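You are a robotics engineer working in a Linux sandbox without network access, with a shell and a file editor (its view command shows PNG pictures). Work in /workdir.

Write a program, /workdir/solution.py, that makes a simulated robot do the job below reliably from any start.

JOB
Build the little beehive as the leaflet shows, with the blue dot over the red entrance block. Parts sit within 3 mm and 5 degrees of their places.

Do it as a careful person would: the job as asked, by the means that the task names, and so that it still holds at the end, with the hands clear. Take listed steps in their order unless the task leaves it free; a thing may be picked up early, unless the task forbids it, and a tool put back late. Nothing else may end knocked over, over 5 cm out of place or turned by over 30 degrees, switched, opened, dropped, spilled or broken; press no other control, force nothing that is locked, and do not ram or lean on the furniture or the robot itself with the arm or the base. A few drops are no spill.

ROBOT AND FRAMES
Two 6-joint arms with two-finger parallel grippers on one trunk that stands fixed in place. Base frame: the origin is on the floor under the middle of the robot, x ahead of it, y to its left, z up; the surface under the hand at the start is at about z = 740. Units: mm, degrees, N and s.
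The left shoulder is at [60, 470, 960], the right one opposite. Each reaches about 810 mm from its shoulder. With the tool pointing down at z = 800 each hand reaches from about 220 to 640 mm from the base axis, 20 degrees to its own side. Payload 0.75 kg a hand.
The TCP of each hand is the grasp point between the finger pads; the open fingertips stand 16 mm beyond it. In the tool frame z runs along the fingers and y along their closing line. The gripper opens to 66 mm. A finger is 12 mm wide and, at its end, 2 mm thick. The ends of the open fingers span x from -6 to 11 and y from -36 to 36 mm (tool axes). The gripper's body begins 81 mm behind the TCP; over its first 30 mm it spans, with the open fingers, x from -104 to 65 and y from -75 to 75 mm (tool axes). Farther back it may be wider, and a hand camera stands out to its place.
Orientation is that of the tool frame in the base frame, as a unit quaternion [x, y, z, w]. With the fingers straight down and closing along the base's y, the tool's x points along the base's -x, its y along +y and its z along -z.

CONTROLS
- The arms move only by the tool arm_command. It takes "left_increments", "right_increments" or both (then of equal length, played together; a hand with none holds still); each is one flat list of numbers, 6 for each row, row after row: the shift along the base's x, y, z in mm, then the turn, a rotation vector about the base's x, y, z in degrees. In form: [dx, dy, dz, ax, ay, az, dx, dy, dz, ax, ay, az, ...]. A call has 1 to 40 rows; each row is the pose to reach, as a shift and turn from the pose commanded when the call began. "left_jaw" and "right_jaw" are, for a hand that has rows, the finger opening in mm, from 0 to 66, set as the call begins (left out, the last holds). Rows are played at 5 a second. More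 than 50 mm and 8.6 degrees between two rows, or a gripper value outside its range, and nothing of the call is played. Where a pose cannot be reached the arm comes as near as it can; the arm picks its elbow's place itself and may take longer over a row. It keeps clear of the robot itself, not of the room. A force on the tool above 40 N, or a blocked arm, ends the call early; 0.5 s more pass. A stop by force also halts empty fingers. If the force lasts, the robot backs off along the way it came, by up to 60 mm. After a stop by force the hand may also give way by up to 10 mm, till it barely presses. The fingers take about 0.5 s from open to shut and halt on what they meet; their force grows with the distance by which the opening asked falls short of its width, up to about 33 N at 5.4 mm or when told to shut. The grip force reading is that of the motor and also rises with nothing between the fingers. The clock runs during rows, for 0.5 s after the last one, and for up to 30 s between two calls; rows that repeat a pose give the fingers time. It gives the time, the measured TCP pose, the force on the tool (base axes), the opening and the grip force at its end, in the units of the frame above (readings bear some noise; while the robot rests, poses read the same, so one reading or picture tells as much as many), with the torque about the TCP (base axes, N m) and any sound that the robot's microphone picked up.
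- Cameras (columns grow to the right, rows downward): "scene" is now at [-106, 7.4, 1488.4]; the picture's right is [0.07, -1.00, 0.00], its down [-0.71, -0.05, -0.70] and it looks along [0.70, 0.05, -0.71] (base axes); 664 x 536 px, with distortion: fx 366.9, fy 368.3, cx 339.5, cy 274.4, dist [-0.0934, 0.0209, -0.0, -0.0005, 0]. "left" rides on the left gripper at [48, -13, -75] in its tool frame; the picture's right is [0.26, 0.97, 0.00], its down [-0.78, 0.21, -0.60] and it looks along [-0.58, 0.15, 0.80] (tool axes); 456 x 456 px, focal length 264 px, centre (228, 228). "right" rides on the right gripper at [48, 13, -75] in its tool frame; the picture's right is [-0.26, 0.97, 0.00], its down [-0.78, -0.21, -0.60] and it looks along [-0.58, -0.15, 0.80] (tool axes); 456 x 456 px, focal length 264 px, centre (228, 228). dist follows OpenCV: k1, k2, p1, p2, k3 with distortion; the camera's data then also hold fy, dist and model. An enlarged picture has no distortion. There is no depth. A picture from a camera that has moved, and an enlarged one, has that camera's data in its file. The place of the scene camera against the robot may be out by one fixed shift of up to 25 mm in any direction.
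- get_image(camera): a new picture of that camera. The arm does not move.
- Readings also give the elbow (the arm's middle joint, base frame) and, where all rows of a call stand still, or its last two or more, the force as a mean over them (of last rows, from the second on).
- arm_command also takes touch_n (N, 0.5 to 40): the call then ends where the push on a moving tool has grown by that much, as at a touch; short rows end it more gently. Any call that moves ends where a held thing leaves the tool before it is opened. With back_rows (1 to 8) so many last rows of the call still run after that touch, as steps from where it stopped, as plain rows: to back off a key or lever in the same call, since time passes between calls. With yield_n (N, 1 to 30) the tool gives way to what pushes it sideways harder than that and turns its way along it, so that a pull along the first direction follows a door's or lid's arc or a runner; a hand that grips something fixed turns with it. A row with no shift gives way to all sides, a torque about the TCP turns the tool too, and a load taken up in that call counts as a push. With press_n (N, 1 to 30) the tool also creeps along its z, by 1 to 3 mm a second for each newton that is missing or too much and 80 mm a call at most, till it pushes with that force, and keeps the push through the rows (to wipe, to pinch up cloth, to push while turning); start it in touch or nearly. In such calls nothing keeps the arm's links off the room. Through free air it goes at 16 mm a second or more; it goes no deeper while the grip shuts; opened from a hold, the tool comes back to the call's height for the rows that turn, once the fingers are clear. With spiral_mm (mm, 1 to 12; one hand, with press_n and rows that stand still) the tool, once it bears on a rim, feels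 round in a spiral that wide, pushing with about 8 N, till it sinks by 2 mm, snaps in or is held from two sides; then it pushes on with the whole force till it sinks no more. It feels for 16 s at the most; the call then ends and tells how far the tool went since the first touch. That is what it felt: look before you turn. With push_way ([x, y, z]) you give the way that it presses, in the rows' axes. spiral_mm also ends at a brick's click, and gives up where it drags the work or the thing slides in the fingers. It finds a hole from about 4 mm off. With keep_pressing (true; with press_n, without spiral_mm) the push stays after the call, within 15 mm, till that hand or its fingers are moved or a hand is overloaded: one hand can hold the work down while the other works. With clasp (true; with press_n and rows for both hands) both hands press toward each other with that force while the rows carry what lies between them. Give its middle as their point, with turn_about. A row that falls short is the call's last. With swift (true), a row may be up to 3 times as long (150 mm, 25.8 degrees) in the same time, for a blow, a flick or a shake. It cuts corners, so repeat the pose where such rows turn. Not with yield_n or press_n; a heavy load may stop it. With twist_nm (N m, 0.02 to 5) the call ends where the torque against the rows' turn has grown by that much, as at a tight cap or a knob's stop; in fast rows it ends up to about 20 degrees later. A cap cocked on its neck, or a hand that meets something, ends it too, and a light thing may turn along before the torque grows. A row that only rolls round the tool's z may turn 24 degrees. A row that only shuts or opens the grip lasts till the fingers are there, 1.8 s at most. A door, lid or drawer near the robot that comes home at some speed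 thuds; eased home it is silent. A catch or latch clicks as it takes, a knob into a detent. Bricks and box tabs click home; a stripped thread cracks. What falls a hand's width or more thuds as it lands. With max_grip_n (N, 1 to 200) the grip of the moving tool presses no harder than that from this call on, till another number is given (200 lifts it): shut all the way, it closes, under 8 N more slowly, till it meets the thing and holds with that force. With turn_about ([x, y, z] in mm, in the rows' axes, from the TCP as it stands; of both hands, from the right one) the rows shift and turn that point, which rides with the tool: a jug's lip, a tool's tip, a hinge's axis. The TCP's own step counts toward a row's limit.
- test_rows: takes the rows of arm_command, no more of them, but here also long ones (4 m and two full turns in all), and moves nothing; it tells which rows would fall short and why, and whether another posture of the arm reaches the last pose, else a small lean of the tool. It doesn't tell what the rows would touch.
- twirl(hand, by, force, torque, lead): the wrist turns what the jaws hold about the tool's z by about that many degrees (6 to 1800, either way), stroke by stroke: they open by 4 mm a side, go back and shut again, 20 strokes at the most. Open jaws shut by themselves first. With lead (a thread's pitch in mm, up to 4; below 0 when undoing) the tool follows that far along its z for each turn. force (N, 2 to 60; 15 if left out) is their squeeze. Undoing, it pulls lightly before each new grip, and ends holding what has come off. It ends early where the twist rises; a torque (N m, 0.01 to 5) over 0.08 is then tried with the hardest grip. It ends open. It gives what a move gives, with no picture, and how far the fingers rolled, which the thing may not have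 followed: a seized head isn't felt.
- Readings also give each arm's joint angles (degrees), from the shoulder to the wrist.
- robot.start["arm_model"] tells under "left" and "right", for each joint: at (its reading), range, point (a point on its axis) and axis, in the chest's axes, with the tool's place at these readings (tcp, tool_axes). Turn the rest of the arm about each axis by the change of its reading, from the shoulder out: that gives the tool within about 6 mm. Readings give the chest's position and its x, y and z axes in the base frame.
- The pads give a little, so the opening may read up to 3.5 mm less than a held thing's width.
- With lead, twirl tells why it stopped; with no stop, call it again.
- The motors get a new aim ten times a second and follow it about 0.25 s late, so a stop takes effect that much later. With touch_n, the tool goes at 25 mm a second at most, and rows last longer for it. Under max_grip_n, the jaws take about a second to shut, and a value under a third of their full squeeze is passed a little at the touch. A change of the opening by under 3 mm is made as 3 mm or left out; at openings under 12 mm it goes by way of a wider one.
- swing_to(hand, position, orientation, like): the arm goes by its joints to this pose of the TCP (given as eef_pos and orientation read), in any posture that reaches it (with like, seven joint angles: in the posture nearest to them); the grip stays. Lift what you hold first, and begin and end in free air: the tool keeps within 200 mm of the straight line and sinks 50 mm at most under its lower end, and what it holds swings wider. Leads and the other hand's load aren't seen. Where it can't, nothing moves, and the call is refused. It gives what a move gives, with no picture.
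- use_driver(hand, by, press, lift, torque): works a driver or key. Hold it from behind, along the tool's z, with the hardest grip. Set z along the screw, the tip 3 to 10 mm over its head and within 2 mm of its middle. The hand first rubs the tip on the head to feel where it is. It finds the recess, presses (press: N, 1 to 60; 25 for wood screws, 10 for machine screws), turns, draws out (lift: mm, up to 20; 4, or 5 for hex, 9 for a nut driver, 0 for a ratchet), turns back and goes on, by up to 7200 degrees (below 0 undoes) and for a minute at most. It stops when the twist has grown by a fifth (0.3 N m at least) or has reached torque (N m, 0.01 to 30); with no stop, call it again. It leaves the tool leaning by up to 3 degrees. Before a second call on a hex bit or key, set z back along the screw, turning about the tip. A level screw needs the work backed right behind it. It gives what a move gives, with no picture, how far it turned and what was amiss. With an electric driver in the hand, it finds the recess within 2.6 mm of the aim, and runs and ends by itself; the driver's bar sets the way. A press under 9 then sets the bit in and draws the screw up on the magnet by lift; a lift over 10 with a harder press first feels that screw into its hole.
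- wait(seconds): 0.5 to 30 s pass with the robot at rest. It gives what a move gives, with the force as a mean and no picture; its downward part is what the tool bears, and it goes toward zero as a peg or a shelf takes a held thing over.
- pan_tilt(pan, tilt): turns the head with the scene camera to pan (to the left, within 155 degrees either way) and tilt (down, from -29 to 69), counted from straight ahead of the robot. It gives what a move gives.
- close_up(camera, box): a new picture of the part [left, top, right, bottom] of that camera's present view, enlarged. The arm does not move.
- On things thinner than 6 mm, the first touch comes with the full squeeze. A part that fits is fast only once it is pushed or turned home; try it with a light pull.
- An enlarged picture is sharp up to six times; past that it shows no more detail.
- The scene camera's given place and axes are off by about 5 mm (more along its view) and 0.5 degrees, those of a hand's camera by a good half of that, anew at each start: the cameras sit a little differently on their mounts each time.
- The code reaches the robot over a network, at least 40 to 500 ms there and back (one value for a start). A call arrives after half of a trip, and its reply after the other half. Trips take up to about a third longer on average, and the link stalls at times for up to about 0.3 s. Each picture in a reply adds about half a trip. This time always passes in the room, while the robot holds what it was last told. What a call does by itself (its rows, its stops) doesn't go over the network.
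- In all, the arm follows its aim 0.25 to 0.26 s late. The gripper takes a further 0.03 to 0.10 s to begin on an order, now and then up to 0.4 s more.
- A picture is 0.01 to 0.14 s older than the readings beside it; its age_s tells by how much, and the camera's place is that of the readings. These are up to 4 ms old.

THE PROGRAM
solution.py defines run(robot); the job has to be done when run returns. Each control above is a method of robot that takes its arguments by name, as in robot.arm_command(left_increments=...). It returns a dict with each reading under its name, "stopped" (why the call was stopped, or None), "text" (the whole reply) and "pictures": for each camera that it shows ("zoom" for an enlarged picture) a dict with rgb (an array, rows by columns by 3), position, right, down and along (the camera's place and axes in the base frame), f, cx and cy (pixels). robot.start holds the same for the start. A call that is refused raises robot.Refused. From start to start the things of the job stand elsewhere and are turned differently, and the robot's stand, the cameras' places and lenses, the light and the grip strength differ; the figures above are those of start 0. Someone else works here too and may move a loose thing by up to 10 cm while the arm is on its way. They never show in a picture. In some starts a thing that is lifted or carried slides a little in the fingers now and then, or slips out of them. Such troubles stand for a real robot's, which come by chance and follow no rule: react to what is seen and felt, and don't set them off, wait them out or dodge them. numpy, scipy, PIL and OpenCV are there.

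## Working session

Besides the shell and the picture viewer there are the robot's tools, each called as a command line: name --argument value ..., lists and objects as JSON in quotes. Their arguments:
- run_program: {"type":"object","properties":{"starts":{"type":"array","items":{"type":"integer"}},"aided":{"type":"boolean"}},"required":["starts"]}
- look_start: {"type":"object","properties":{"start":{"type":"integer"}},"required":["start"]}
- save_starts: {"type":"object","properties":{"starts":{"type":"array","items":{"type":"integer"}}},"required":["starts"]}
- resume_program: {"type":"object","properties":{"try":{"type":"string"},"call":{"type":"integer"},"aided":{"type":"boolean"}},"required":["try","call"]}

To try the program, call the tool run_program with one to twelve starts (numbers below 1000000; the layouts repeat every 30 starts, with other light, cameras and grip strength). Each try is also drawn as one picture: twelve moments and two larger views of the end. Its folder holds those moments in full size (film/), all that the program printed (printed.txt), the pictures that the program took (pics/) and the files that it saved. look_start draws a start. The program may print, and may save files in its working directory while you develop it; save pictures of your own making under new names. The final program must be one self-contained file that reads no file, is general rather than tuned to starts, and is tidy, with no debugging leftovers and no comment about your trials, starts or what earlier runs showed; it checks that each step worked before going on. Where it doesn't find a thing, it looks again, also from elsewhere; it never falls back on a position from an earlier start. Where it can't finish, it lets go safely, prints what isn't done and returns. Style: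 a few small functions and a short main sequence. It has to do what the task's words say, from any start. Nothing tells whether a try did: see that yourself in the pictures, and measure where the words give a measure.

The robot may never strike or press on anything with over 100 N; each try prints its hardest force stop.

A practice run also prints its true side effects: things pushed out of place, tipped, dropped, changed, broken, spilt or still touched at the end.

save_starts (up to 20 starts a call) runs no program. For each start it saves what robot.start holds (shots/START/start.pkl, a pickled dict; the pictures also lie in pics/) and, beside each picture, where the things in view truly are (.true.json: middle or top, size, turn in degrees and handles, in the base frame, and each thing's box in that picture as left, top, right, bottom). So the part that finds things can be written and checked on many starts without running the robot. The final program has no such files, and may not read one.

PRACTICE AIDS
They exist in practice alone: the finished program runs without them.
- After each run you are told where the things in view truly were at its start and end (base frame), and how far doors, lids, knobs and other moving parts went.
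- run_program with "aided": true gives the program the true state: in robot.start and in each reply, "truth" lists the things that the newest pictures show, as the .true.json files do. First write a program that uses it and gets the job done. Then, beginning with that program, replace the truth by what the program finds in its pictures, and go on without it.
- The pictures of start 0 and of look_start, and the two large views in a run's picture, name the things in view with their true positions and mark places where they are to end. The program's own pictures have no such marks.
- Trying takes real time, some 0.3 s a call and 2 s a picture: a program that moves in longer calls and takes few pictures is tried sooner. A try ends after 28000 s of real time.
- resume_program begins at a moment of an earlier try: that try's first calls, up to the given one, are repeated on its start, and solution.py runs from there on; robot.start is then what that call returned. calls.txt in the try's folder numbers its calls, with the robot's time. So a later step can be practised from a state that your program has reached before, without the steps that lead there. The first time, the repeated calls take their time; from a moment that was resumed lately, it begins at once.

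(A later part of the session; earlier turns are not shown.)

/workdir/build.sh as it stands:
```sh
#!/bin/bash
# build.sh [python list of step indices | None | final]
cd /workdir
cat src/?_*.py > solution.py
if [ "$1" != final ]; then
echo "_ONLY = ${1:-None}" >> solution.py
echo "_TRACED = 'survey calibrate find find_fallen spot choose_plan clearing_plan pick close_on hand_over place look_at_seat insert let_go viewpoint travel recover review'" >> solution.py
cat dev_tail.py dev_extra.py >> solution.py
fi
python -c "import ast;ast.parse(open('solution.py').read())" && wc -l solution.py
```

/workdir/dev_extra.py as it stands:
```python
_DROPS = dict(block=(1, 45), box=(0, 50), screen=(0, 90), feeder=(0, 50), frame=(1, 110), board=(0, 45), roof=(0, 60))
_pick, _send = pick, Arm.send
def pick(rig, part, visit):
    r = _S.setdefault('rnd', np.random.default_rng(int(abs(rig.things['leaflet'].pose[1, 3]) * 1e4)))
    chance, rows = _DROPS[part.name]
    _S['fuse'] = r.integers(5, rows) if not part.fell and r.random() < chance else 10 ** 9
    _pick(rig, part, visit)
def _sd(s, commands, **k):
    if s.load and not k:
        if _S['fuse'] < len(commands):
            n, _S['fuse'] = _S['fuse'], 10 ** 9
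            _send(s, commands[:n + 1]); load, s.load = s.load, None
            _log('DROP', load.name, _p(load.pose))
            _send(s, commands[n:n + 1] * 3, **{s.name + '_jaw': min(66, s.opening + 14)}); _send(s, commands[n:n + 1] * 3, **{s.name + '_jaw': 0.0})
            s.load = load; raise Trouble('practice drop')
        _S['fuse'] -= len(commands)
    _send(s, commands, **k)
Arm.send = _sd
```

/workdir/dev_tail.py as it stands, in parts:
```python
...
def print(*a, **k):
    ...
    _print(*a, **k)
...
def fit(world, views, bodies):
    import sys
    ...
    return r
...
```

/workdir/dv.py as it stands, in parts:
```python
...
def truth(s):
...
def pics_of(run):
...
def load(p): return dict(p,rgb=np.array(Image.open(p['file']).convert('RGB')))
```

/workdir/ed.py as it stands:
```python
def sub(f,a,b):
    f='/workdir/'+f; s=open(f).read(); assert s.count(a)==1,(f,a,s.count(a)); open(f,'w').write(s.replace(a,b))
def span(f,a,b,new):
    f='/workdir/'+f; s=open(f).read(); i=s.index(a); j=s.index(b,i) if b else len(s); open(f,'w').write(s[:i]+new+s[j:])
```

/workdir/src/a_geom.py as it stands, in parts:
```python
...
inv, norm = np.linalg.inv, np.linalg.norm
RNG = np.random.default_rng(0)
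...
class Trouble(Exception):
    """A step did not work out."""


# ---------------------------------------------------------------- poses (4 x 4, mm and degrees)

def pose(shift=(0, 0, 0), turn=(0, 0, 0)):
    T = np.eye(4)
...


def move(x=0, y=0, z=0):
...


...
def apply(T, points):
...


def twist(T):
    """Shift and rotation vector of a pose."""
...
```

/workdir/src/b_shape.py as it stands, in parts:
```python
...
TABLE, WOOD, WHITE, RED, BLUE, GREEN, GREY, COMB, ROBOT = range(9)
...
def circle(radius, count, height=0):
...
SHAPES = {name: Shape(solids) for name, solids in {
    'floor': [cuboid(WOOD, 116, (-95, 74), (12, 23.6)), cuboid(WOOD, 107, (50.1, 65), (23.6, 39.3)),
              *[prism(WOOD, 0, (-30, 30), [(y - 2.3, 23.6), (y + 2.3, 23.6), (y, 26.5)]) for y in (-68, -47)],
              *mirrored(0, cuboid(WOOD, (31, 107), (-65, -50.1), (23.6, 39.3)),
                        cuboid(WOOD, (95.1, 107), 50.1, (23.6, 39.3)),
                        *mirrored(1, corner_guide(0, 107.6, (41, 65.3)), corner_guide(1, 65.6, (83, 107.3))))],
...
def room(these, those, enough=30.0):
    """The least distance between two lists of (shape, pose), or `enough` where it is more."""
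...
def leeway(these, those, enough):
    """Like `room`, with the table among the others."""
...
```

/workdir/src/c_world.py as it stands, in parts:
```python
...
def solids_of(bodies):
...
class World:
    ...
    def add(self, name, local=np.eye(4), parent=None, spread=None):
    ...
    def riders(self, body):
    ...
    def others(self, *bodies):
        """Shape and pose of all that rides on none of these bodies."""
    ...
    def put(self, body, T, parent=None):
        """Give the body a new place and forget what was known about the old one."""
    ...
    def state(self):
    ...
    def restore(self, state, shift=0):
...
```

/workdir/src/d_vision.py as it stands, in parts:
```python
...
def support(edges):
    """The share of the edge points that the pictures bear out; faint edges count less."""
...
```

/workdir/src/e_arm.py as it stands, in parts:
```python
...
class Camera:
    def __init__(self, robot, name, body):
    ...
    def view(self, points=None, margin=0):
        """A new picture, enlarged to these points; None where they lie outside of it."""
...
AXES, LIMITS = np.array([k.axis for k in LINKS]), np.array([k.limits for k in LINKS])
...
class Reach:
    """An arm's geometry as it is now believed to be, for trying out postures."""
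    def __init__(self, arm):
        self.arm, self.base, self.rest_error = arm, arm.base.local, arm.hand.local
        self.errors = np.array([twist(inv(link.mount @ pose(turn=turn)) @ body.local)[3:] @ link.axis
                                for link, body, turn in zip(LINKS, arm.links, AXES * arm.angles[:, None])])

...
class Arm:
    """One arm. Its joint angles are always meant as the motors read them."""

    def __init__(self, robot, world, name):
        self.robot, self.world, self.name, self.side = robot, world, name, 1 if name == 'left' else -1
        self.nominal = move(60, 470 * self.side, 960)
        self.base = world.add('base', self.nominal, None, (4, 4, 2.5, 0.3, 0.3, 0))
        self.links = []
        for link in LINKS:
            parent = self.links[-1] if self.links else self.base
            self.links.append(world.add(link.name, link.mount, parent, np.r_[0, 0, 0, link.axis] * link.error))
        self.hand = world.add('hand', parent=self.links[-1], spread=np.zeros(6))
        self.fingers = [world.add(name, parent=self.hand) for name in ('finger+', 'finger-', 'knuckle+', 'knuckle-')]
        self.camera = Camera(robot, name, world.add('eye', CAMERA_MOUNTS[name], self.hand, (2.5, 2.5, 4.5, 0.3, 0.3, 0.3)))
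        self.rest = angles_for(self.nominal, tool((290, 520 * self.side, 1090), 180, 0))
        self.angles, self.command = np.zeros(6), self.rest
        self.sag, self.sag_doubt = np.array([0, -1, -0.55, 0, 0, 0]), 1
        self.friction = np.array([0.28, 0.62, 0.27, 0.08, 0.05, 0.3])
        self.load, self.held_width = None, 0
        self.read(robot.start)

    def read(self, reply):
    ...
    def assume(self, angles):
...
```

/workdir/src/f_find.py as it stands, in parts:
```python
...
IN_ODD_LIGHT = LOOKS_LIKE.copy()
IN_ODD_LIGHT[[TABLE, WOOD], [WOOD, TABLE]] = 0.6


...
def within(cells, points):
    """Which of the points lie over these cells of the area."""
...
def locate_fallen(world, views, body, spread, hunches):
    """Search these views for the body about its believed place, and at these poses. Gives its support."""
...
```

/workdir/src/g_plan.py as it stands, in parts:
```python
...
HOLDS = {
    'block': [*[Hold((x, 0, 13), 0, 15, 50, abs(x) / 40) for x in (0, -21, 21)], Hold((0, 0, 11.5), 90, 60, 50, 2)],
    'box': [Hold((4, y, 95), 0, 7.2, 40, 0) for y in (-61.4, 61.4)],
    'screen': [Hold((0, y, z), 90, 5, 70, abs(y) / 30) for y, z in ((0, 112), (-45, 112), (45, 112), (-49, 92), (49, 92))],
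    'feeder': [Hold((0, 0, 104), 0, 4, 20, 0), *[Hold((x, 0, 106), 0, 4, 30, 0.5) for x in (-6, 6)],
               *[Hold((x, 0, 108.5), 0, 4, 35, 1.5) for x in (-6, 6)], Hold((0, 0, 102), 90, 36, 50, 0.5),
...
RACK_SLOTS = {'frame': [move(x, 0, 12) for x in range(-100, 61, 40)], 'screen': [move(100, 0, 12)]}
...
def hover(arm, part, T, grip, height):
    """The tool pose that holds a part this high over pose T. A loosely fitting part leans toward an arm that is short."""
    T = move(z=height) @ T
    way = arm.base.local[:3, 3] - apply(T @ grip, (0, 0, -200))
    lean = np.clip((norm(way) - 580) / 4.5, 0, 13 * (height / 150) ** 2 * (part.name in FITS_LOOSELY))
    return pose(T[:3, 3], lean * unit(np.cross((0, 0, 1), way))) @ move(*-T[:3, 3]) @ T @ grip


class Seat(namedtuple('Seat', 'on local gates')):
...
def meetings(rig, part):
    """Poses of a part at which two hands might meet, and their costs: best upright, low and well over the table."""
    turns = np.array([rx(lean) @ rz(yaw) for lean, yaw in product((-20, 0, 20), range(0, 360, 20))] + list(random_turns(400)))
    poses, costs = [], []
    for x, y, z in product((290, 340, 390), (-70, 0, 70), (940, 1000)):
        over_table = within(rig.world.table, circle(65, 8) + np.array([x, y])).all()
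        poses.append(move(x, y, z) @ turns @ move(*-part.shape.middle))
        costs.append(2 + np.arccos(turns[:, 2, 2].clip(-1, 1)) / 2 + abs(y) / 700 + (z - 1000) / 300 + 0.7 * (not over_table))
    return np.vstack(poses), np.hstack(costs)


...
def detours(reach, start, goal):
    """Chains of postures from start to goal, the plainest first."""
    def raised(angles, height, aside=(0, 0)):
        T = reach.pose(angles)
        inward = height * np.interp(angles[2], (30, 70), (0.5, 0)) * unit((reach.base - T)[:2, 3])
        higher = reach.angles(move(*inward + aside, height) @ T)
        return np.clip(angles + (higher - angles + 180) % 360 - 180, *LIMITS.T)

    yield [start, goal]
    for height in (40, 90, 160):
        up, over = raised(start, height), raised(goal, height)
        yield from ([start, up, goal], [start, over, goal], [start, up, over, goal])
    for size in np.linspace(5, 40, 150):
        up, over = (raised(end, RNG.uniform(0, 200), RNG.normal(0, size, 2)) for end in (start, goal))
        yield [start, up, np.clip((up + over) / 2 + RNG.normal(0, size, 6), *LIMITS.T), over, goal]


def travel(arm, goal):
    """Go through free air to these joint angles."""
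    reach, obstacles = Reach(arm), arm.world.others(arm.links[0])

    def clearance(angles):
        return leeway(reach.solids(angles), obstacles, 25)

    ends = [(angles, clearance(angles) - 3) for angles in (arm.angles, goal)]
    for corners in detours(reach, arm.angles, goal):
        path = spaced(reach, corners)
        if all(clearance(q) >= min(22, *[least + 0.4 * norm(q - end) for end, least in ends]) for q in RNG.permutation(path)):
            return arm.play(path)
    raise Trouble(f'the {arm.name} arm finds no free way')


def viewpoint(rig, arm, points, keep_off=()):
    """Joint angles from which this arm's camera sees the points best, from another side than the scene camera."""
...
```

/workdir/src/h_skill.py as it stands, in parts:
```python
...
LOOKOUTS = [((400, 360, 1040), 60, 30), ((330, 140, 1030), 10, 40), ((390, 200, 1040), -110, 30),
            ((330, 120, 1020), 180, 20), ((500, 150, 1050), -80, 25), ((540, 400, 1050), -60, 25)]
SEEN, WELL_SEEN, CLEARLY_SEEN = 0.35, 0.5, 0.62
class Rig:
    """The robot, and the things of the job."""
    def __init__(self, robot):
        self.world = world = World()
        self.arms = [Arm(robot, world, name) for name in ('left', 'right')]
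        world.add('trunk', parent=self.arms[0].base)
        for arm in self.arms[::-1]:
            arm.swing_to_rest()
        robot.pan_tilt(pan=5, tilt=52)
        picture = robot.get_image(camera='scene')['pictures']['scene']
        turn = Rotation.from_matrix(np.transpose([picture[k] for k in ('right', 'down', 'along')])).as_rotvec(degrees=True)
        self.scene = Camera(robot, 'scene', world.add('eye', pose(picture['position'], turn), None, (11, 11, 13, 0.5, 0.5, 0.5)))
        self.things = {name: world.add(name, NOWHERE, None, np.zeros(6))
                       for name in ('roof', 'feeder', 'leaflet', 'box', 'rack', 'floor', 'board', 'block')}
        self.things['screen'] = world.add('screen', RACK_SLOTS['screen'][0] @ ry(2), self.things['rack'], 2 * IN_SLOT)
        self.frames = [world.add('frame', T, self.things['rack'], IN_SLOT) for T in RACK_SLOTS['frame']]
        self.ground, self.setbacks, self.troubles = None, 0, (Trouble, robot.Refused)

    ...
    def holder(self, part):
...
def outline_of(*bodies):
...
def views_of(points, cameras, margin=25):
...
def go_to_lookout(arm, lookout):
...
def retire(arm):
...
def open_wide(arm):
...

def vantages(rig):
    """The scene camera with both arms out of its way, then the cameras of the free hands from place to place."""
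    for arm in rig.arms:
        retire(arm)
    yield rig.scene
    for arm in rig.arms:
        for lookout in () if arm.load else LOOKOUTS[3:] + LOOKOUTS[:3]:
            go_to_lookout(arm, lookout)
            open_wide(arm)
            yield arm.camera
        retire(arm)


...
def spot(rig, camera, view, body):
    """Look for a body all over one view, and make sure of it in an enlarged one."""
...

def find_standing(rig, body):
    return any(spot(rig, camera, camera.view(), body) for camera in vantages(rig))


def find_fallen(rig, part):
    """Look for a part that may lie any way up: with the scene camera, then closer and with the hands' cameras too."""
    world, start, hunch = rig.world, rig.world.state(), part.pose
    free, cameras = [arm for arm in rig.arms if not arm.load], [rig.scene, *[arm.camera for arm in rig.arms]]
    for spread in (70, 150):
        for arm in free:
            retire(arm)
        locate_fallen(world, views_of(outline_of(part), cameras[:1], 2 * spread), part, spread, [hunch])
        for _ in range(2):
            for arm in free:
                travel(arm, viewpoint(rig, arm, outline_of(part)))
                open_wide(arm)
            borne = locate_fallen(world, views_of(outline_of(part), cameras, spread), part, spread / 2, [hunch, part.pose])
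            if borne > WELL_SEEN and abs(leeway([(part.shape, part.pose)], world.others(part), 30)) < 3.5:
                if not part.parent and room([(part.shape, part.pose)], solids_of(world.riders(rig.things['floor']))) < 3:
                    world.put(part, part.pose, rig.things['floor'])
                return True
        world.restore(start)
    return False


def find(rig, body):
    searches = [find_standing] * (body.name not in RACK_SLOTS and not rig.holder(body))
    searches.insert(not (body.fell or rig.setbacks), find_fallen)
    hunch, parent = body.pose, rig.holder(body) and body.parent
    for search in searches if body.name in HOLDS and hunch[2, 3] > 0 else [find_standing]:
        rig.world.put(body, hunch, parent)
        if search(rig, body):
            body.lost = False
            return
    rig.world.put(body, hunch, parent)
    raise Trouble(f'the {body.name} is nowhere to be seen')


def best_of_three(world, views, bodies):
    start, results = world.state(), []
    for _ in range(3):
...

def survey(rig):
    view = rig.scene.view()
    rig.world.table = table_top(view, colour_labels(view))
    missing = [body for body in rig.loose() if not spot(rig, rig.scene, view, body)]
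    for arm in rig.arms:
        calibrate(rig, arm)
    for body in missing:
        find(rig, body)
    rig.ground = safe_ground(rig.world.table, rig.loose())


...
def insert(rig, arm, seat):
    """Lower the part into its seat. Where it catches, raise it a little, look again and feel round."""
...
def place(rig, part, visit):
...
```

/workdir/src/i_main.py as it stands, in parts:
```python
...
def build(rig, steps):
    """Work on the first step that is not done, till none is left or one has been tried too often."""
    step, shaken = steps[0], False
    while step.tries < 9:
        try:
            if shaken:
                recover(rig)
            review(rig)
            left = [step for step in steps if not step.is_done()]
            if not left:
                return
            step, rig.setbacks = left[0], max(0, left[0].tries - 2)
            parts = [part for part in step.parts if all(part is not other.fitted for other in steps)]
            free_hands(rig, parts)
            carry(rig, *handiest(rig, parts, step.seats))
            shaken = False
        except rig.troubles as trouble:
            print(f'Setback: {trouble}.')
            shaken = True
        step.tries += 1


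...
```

View /workdir/pics/a.png

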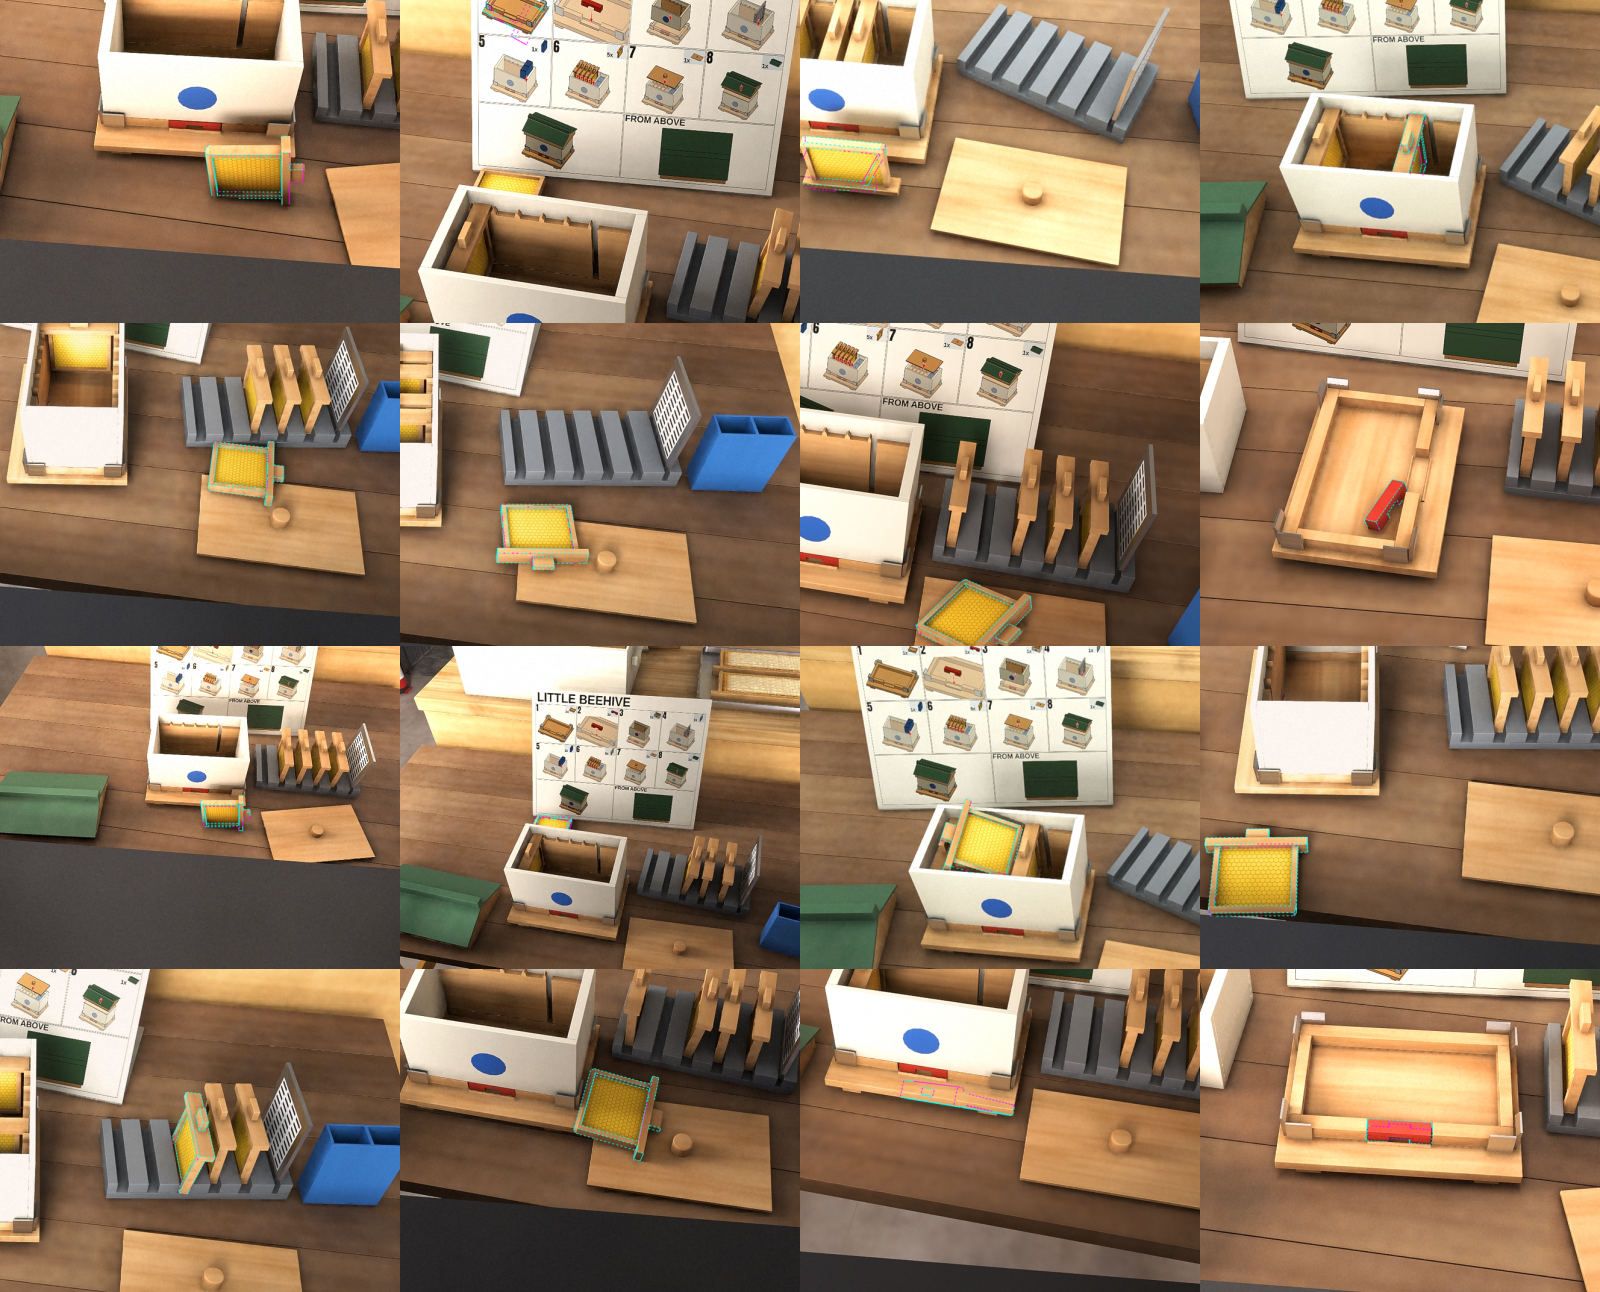

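```bash
cd /workdir && cat > e1.py <<'E'
from ed import *
sub('src/a_geom.py','''    """A step did not work out."""
''','''    """A step did not work out."""


class Missing(Exception):
    """A thing is nowhere to be seen."""
''')
sub('src/f_find.py',"""IN_ODD_LIGHT[[TABLE, WOOD], [WOOD, TABLE]] = 0.6
""","""IN_ODD_LIGHT[[TABLE, WOOD, WHITE, WHITE, WHITE], [WOOD, TABLE, WOOD, RED, COMB]] = 0.6
""")
span('src/h_skill.py','def vantages(rig):','    yield rig.scene','''def vantages(rig, body):
    """The scene camera with the arms out of its way, then the cameras of the free hands from place to place."""
    for arm in rig.arms:
        if arm.load is not body:
            retire(arm)
''')
span('src/h_skill.py','def find_standing(rig, body):','def survey(rig):','''def find_standing(rig, body):
    return any(spot(rig, camera, camera.view(), body) for camera in vantages(rig, body))


def make_sure_of(rig, part, hunch):
    """Look with all cameras at where a fallen part seems to lie. Tells whether it is seen to rest there."""
    for arm in rig.arms:
        if not arm.load:
            travel(arm, viewpoint(rig, arm, outline_of(part)))
            open_wide(arm)
    world, start = rig.world, rig.world.state()
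    views = views_of(outline_of(part), [rig.scene, *[arm.camera for arm in rig.arms]], 70)
    borne, solids = locate_fallen(world, views, part, 45, [hunch, part.pose]), solids_of([part])
    if borne < WELL_SEEN or abs(leeway(solids, world.others(part), 30)) > 3.5:
        world.restore(start)
        world.put(part, solids[0][1], part.parent)
        return False
    if not part.parent and room(solids, solids_of(world.riders(rig.things['floor']))) < 3:
        world.put(part, part.pose, rig.things['floor'])
    return True


def find_fallen(rig, part):
    """Look for a part that may lie any way up, first near its believed place."""
    world, hunch = rig.world, part.pose
    for camera in vantages(rig, part):
        for spread in (90, 0, 200) if camera is rig.scene else (150,):
            world.put(part, hunch, part.parent)
            views = views_of(outline_of(part), [camera], 2 * spread)
            if not spread or (views and locate_fallen(world, views, part, spread, [hunch]) > SEEN):
                if make_sure_of(rig, part, hunch) or make_sure_of(rig, part, hunch):
                    return True
    return False


def find(rig, body):
    searches = [find_standing] * (body.name not in RACK_SLOTS and not rig.holder(body))
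    searches.insert(not (body.fell or rig.setbacks), find_fallen)
    hunch, parent = body.pose, rig.holder(body) and body.parent
    for search in searches if body.name in HOLDS and hunch[2, 3] > 0 else [find_standing] * 2:
        rig.world.put(body, hunch, parent)
        if search(rig, body):
            body.lost = False
            return
    rig.world.put(body, hunch, parent)
    raise Missing(f'the {body.name} is nowhere to be seen')


def best_of(count, world, attempt):
    """Make a fit several times over, and keep the one with the most support."""
    start, results = world.state(), []
    for _ in range(count):
        results.append((attempt(), world.state()))
        world.restore(start)
    world.restore(max([(SEEN, start), *results], key=lambda result: result[0])[1])


def calibrate(rig, arm):
    """Learn where the hand camera sits from the fingers, and the arm's errors from the things on the table."""
    def fit_things():
        borne = 0
        for k in RNG.permutation(len(views)):
            arm.assume(postures[k])
            borne += fit(rig.world, [views[k]], [b for b in (*rig.things.values(), *rig.frames) if b.name != 'leaflet'])
        arm.assume(postures[-1])
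        return borne / len(views)

    postures, views = [], []
    for lookout in LOOKOUTS[:4]:
        go_to_lookout(arm, lookout)
        postures.append(arm.angles)
        views.append(arm.camera.view())
    best_of(3, rig.world, lambda: fit(rig.world, views, arm.fingers[:2]))
    best_of(5, rig.world, fit_things)
    retire(arm)


''')
sub('src/h_skill.py',"""        self.arms = [Arm(robot, world, name) for name in ('left', 'right')]
""","""        stand = world.add('stand', spread=(12, 12, 0, 0, 0, 0.4))
        self.arms = [Arm(robot, world, name, stand) for name in ('left', 'right')]
""")
sub('src/e_arm.py',"def __init__(self, robot, world, name):","def __init__(self, robot, world, name, stand):")
sub('src/e_arm.py',"world.add('base', self.nominal, None,","world.add('base', self.nominal, stand,")
sub('src/e_arm.py',"arm, arm.base.local, arm.hand.local","arm, arm.base.pose, arm.hand.local")
sub('src/g_plan.py',"way = arm.base.local[:3, 3]","way = arm.base.pose[:3, 3]")
sub('src/i_main.py',"""    except rig.troubles as trouble:
        print(f'Giving up""","""    except (Missing, *rig.troubles) as trouble:
        print(f'Giving up""")
E
python e1.py; grep -n "base.local" src/*; ./lg.sh 014_start51 225 248 | cut -c1-330
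```

```text
 225 647 . l 9 [-18. 0.3 54.7 -0.5 -0.8 0.1] at [413.7, 204.2, 945.4] F [0.3, -0.1, -5.0] op 13.9 0.1 
 228 647 = track floor 0.80 [0.84, 0.82, 0.77] [421.8 133.2 740.4] [-0.1 -0. -96.4] d [-0.2 -0. 0. 0. -0. -0.1] TRUE d=[-0.4 -4.4 -6.2] yaw -96.0 tilt 0 z [740.0, 792.0]
 228 647 = track frame 0.79 [0.88, 0.76, 0.76] [432. 211.4 786.1] [0.1 0.1 -96.4] d [-0. 0. 0. 0. 0. -0.] TRUE d=[-0.8 -4.2 -0.1] yaw -96.0 tilt 0 z [786.0, 888.0]
 228 647 < place cpu 5.1
 228 647 SEATED frame True [0.6 0.5 0.3 0. 0.1 0.1] TRUE d=[-0.8 -4.2 -0.1] yaw -96.0 tilt 0 z [786.0, 888.0]
 228 647 > review
 229 647 > choose_plan frame
 229 647 < choose_plan P(2.7 V(left 2.2 G(8,[0. 0. 97.],tilt 40,side 0)) V(left 0.5 G(8,[0. 0. 97.],tilt 40,side 0)) [418.9 100.6 785.8] [0.1 -0. -96.5]) cpu 10.4
 229 647 > pick frame V(left 2.2 G(8,[0. 0. 97.],tilt 40,side 0))
 230 664 . r 25 [-114.6 -425.8 63.6 -68.2 -29.9 36.4] at [286.8, -515.9, 1091.6] F [3.7, 0.5, 0.1] op 65.9 0.0 
 230 664 > close_on left frame G(8,[0. 0. 97.],tilt 40,side 0) 26.00
 231 673 . l 40 [39. -221.1 -10.9 87.9 -18.9 -139.] at [454.3, -16.9, 940.1] F [-7.4, 15.2, -1.6] op 13.9 0.1 
 232 676 . l 10 [4.9 -26.6 -42.7 10.3 -4.3 -12.8] at [455.5, -49.1, 900.1] F [0.7, -2.6, 3.2] op 13.9 0.0 
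 233 677 . l 3 [-3.2 -0.8 4.2 -0.1 -0.1 -0.3] {'left_jaw': 26.0} at [454.8, -47.1, 898.1] F [-2.0, 2.8, 0.4] op 25.8 0.0 
 235 677 = track rack 0.49 [0.61, 0.42] [482.8 -138. 739.7] [0. -0.1 -100.4] d [0. -0.1 -0. -0. -0. 0.] TRUE d=[-0.8 -4. 0.3] yaw -100.0 tilt 0 z [740.0, 770.0]
 235 677 = track frame 0.83 [0.83, 0.0] [501.2 -39.7 751.9] [0.2 -0.1 -100.3] d [-0. 0.2 0.1 0.2 -0. -0.] TRUE d=[-0.1 -4.4 0.1] yaw -100.0 tilt 0 z [752.0, 854.0]
 236 681 . l 7 [20.6 0. -26.1 0.9 0.2 0.2] at [472.9, -47.6, 872.4] F [-8.9, 13.6, 1.4] op 25.8 0.1 
 237 683 . l 3 [-6.1 -4.2 12.9 -1.2 -0.6 -0.5] at [472.9, -47.5, 871.9] F [3.5, -4.3, -3.5] op 25.8 0.0 
 238 684 . l 3 [1.2 -3.3 9.3 -0.9 -0.6 -0.1] at [473.0, -48.9, 875.9] F [1.3, -3.8, -4.2] op 25.8 0.0 
 240 684 = track rack 0.49 [0.6, 0.42] [482.8 -138. 739.7] [0. -0.1 -100.4] d [0. -0. -0. -0. -0. -0.1] TRUE d=[-0.8 -4. 0.3] yaw -100.0 tilt 0 z [740.0, 770.0]
 240 684 = track frame 0.80 [0.8, 0.0] [501.5 -39.7 752.] [0.3 0. -100.3] d [-0.1 0.1 0.1 0.1 0.1 0.] TRUE d=[-0.2 -4.4 -0.] yaw -100.0 tilt 0 z [752.0, 854.0]
 241 688 . l 6 [18.8 1.8 -31.3 1.2 0.4 0.5] at [485.4, -53.0, 863.9] F [-9.4, 15.2, 0.9] op 25.8 0.0 
 243 690 . l 3 [-3.1 -1.9 5.3 -0.2 -0.3 -0.3] {'left_jaw': 0.0} at [486.9, -52.5, 861.8] F [-1.7, 2.4, -0.4] op 6.8 26.1 
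 244 692 . l 10 [-0.1 1.7 52.7 -1.8 -1.1 0.3] at [486.8, -50.1, 900.5] F [3.0, -3.7, -5.3] op 6.8 26.0 
 244 692 > place frame V(left 0.5 G(8,[0. 0. 97.],tilt 40,side 0))
 244 692 > viewpoint right
 245 701 . r 31 [101.8 428.6 52.2 41.9 35.8 -94.9] at [388.5, -93.8, 1136.9] F [-7.7, -6.3, -5.2] op 65.9 0.0 
 246 708 . l 21 [85. 147.5 373.1 -13.6 -39.4 0.5] at [580.0, 81.9, 1282.0] F [11.6, -14.1, 5.2] op 6.8 26.1 
 246 708 DROP frame [660.6 68.8 1206.3] [43. -7.1 -103.3]
 247 710 . l 3 [0. 0. 0. -0. -0. 0.] {'left_jaw': 20.8} at [579.5, 81.8, 1282.3] F [12.3, -13.9, 7.0] op 20.9 0.1 heard=thud
 248 711 . l 3 [0. 0. 0. -0. -0. 0.] {'left_jaw': 0.0} at [579.4, 81.5, 1281.6] F [5.4, -7.3, 2.2] op 0.0 20.7 
 248 711 ! travel Trouble('practice drop')
 248 711 ! place Trouble('practice drop')
 248 711 SETBACK Setback: practice drop.
 248 711 > recover
```

```bash
cd /workdir && cat > t2.py <<'E'
import pickle,glob,numpy as np
for d in sorted(glob.glob('runs/01[34]_*')):
    rec=pickle.load(open(d+'/rec.pkl','rb')); last=rec[0][2]; out=[]; rows=0
    for name,kw,r in rec[1:]:
        if not isinstance(r,dict) or 'left_eef_pos' not in r: continue
        if name=='arm_command':
            for h in ('left','right'):
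                if h+'_increments' in kw and last[h+'_finger_force']>10 and last[h+'_opening']>1:
                    R=np.reshape(kw[h+'_increments'],(-1,6)); z=last[h+'_eef_pos'][2]+R[:,2].max(); rows+=len(R)
                    if z>1110: out.append(int(z))
        last=r
    print(d,rows,out)
E
python t2.py; for r in 012_start14 012_start15 013_start36 013_start46; do echo == $r; grep -B6 -m1 "its load is gone\|leaves the tool\|left the" runs/$r/log.txt | sed -E 's/ +/ /g' | cut -c1-260; done
```

```text
runs/013_start31 1526 [1189, 1121]
runs/013_start33 1834 [1140, 1132, 1132]
runs/013_start35 1533 [1132, 1119, 1132, 1209, 1177, 1151, 1137]
runs/013_start36 1495 [1197, 1173, 1122, 1168, 1125, 1166, 1128]
runs/013_start37 1907 [1134, 1123, 1115, 1117, 1190, 1182]
runs/013_start38 1903 [1129, 1112, 1124, 1136, 1133, 1209, 1167, 1113]
runs/013_start40 1476 [1128, 1209, 1191, 1125]
runs/013_start41 1651 [1178, 1149, 1124, 1122, 1144]
runs/013_start42 1466 [1229, 1169, 1127, 1122]
runs/013_start46 773 [1112]
runs/013_start47 1805 [1118, 1237, 1279, 1133, 1132]
runs/013_start49 97 []
runs/014_start50 895 [1132, 1141, 1122, 1110]
runs/014_start51 461 [1164, 1198, 1138, 1273, 1282]
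runs/014_start53 30 []
runs/014_start54 1239 [1149, 1156]
runs/014_start55 443 []
runs/014_start56 200 [1134]
== 012_start14
 236 506 settled [-1.63, -0.63, 0.29, -0.17, -0.31, 0.27] q [ 62. 25.9 104.7 -55.3 41. -77.1]
 238 506 = track rack 0.64 [0.65, 0.63] [ 474.6 -193.3 740. ] [ 0.1 -0. -87.6] d [-0. -0. 0. -0. 0. 0.] TRUE d=[-14.6 -3.7 0. ] yaw -88.0 tilt 0 z [740.0, 770.0]
 238 506 = track frame 0.75 [0.82, 0.62] [471. -93.2 752. ] [ 0.4 0.1 -87.8] d [-0.1 -0. -0. -0. 0. -0.1] TRUE d=[-14.7 -4.7 -0. ] yaw -88.0 tilt 0 z [752.0, 854.0]
 239 509 . r 6 [ 15.4 0.4 -15.6 0.1 -0.3 0.1] at [396.0, -98.3, 839.2] F [-3.9, -6.3, 2.3] op 37.9 0.1 
 239 509 settled [0.8, 0.49, -0.35, 0.13, 0.18, -0.07] q [ 60.1 28.7 103.5 -58. 38.8 -75.7]
 240 511 . r 3 [-3. 0.4 3.1 -0. -0.1 0.5] {'right_jaw': 0.0} at [396.3, -98.3, 839.3] F [-1.0, -1.1, 0.6] op 18.7 32.8 
 241 513 . r 10 [ 1. 1.6 48. 0.5 -0.4 0. ] at [396.1, -97.4, 874.3] F [0.8, 1.2, 0.7] op 0.0 25.7 stopped in row 8 (right hand): the held thing left the tool; the commanded pose is now the measured one
== 012_start15
 586 1333 . l 6 [ 3.2 2.1 25.6 0.4 -0.5 0.1] at [289.0, 475.9, 836.7] F [-0.2, 0.7, -7.5] op 17.4 33.1 
 586 1333 > place roof V(left 0.1 G(18,[ 0. 0. 67.],tilt 20,side 0))
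 586 1333 > viewpoint right
 586 1333 > travel right
 587 1335 . r 7 [-81.9 -10.7 56.9 1.6 -1.8 -19.7] at [357.9, -52.3, 1055.5] F [9.7, 5.0, -0.2] op 65.7 0.0 
 587 1335 > travel left
 588 1339 . l 40 [ 83.9 -93.5 229.3 6.3 -25.2 -121. ] at [295.9, 477.9, 971.2] F [1.0, -0.2, 1.2] op 0.0 25.2 stopped in row 10 (left hand): the held thing left the tool; the commanded pose is now the measured one heard=thud
== 013_start36
 544 1394 . r 2 [-7.7 1.8 6.8 0.3 0.1 0.1] at [499.4, -200.6, 840.7] F [7.7, 5.6, -4.6] op 38.0 0.0 
 545 1395 . r 2 [ 2.4 2. -2.8 -0.3 -0.3 0.5] at [500.6, -199.5, 841.5] F [4.9, 4.0, -0.6] op 38.0 0.0 
 546 1396 . r 2 [-0.4 -7.7 -3.6 -0.8 0.6 -0.3] at [497.5, -202.2, 838.7] F [1.2, 2.1, -1.5] op 38.0 0.1 
 547 1398 . r 2 [ 6.2 4.9 7.1 1.2 -1.1 -0.5] at [499.0, -200.5, 840.1] F [-2.9, -1.7, -3.3] op 38.0 0.0 
 547 1398 settled [-1.37, -0.01, 0.3, 0.09, -0.07, 0.1] q [ 37.6 27.6 100.5 -32.7 30. -121.4]
 548 1399 . r 3 [-4.6 0.3 -3.6 -0.4 0.5 0.5] {'right_jaw': 0.0} at [499.2, -200.5, 840.1] F [3.2, 2.0, -0.1] op 19.1 21.9 
 549 1402 . r 10 [ 2.1 1.6 50.6 0.7 -0.9 0.1] at [499.3, -200.3, 874.6] F [-3.9, -2.8, -0.2] op 0.0 17.4 stopped in row 7 (right hand): the held thing left the tool; the commanded pose is now the measured one
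== 013_start46
 269 749 > place frame V(right 1.2 G(8,[ 0. 0. 97.],tilt 20,side 0))
 269 749 > viewpoint left
 269 749 > travel left
 270 752 . l 7 [38.7 12.7 16. -1.5 -1.8 20. ] at [464.8, 136.8, 967.3] F [9.0, -4.2, -1.8] op 65.5 0.0 
 270 752 > travel right
 271 762 . r 40 [ -2.6 93.9 135.2 48.5 31.4 -125.9] at [481.4, -116.8, 1041.8] F [-7.2, -6.4, -4.3] op 6.7 32.6 
 272 768 . r 40 [ -35.1 99.5 4.9 32.3 58.6 -137.4] at [452.3, -43.0, 1088.1] F [8.3, 8.2, 5.7] op 0.0 25.9 stopped in row 26 (right hand): the held thing left the tool; the commanded pose is now the measured one
```

```bash
cd /workdir && cat > e1.py <<'E'
from ed import *
span('src/g_plan.py','    yield [start, goal]\n','def travel(arm, goal):','''    def roundabout(size):
        up, over = (raised(end, RNG.uniform(0, 200), RNG.normal(0, 40, 2)) for end in (start, goal))
        return [start, up, np.clip((up + over) / 2 + RNG.normal(0, size, 6), *LIMITS.T), over, goal]

    def length(corners):
        return norm(np.diff([(*reach.pose(angles)[:3, 3], *angles) for angles in corners], axis=0), axis=1).sum()

    yield [start, goal]
    for height in (40, 90, 160):
        up, over = raised(start, height), raised(goal, height)
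        yield from sorted(([start, up, goal], [start, over, goal], [start, up, over, goal]), key=length)
    yield from sorted(map(roundabout, np.geomspace(1, 40, 400)), key=length)


''')
span('src/g_plan.py','    for x, y, z in product((290, 340, 390)','    return np.vstack(poses)','''    for x, y, z in product((290, 340, 390, 440), (-70, 0, 70), (940, 1000)):
        near_edge = sum(not within(rig.world.table, circle(radius, 8) + np.array([x, y])).all() for radius in (65, 130))
        poses.append(move(x, y, z) @ turns @ move(*-part.shape.middle))
        costs.append(2 + np.arccos(turns[:, 2, 2].clip(-1, 1)) / 2 + abs(y) / 700 + (z - 1000) / 300 + 0.5 * near_edge)
''')
E
python e1.py; cat > tcal.py <<'E'
exec(open('rp.py').read())
class Replay:
    def __init__(s,run):
        d=glob.glob('/workdir/runs/*'+run)[0]; s.rec=[r for r in pickle.load(open(d+'/rec.pkl','rb')) if isinstance(r[2],dict)]; s.P=pics_of(run); s.start=s.rec[0][2]; s.k=0; s.Refused=KeyError
    def __getattr__(s,name):
        def call(**kw):
            s.k+=1; assert s.rec[s.k][0]==name,(s.k,name,s.rec[s.k][0]); r=s.rec[s.k][2]
            return dict(r,pictures={k:load(s.P[s.k]) for k in r['pictures']}) if r.get('pictures') else r
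        return call
def travel(arm,goal):
    r=arm.robot
    while r.rec[r.k+1][0]=='arm_command' and arm.name+'_increments' in r.rec[r.k+1][1]: arm.read(r.arm_command())
_b=best_of
def best_of(n,w,f):
    out=[]; _b(n,w,lambda:(out.append(f()),out[-1])[1]); print(np.array(out),end=' ')
if __name__=='__main__':
  for run in sys.argv[1:]:
    print(run,end=' '); r=Replay(run); rig=Rig(r); t=time.time(); survey(rig); T=dict(truth(int(run.split('start')[1])))
    print(round(time.time()-t),'\n   stand',twist(rig.arms[0].base.parent.local)[[0,1,5]],'off',(rig.things['block'].middle-apply(T['block'],SHAPES['block'].middle))[:2],*[twist(inv(a.nominal)@a.base.local)[:3].round(1) for a in rig.arms],*[Reach(a).errors.round(1) for a in rig.arms],flush=True)
E
python tcal.py 014_start53 014_start56 013_start36 > o1.txt 2>&1 & python tcal.py 014_start55 014_start50 013_start47 > o2.txt 2>&1; wait; cat o1.txt o2.txt
```

```text
014_start53 [0.83 0.83 0.83] [0.76 0.76 0.76 0.76 0.76] [0.76 0.76 0.76] [0.66 0.66 0.66 0.66 0.66] 58 
   stand [16.14 21.64  0.13] off [17.86 22.62] [ 0.7 -2.4 -0. ] [1.1 4.8 0.4] [-1.   0.2 -0.5  3.   0.2 -1.8] [ 1.4 -0.  -0.1 -5.1 -0.   2.7]
014_start56 [0.61 0.61 0.61] [0.69 0.69 0.68 0.69 0.68] [0.66 0.66 0.66] [0.6  0.61 0.6  0.6  0.61] 58 
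   stand [-6.13 -0.11  0.22] off [-10.76   0.1 ] [-2.3  2.9  1.5] [ 1.6 -2.9  1.8] [ 0.7  0.2  0.  -2.6  0.2 -1.9] [-1.3  0.   0.5  3.5  0.9 -2.4]
013_start36 [0.74 0.74 0.74] [0.67 0.67 0.67 0.68 0.68] [0.72 0.72 0.72] [0.74 0.74 0.73 0.73 0.74] 58 
   stand [ 1.48 12.55  0.62] off [10.05 15.74] [-4.3  1.8  0.7] [ 4.5 -0.4  0.4] [-0.3 -0.1  0.  -0.6 -4.7 -0.3] [-0.4 -0.3  0.4 -0.1 -0.6 -1.4]
014_start55 [0.82 0.82 0.82] [0.7 0.7 0.7 0.7 0.7] [0.65 0.65 0.65] [0.73 0.73 0.73 0.73 0.73] 57 
   stand [ 6.76 21.13  0.04] off [ 7.06 20.41] [1.8 1.9 1.4] [-1.   0.5  0.3] [ 0.7 -0.2  0.1 -2.8  0.1  0.1] [ 0.8  0.1 -0.2 -2.8 -0.3 -1.3]
014_start50 [0.75 0.75 0.75] [0.66 0.66 0.66 0.66 0.66] [0.72 0.72 0.72] [0.65 0.65 0.65 0.65 0.65] 59 
   stand [ 5.7  11.45 -0.03] off [ 2.79 14.23] [0.9 0.3 0.2] [-0.2  1.   0.2] [-0.2  0.2 -0.5  1.9  2.6  4. ] [ 0.5 -0.2 -0.2  0.2 -0.7  1.4]
013_start47 [0.82 0.82 0.82] [0.7  0.69 0.69 0.69 0.69] [0.79 0.8  0.8 ] [0.64 0.63 0.64 0.63 0.63] 56 
   stand [ 0.72 -1.14 -0.29] off [ 3.92 -2.25] [2.3 2.3 0.4] [-2.3 -2.4  1.2] [ 0.9 -0.  -0.5 -2.8  0.6  5. ] [-0.3 -0.2 -0.1  0.9 -1.2  2.3]
```

```bash
cd /workdir && sed -i 's/best_of(5, rig.world/best_of(3, rig.world/' src/h_skill.py && : > dev_extra.py && sed -i 's/find find_fallen spot/find find_fallen make_sure_of spot/' build.sh && ./build.sh None && python undef.py; rm -rf runs/00[0-5]*/pics runs/008*/pics runs/009*/pics runs/010*/pics runs/011*/pics; df -h . | tail -1
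```

```text
1889 solution.py
undefined {}
unused []
/dev/vda        252G  3.8G   78G   5% /
```

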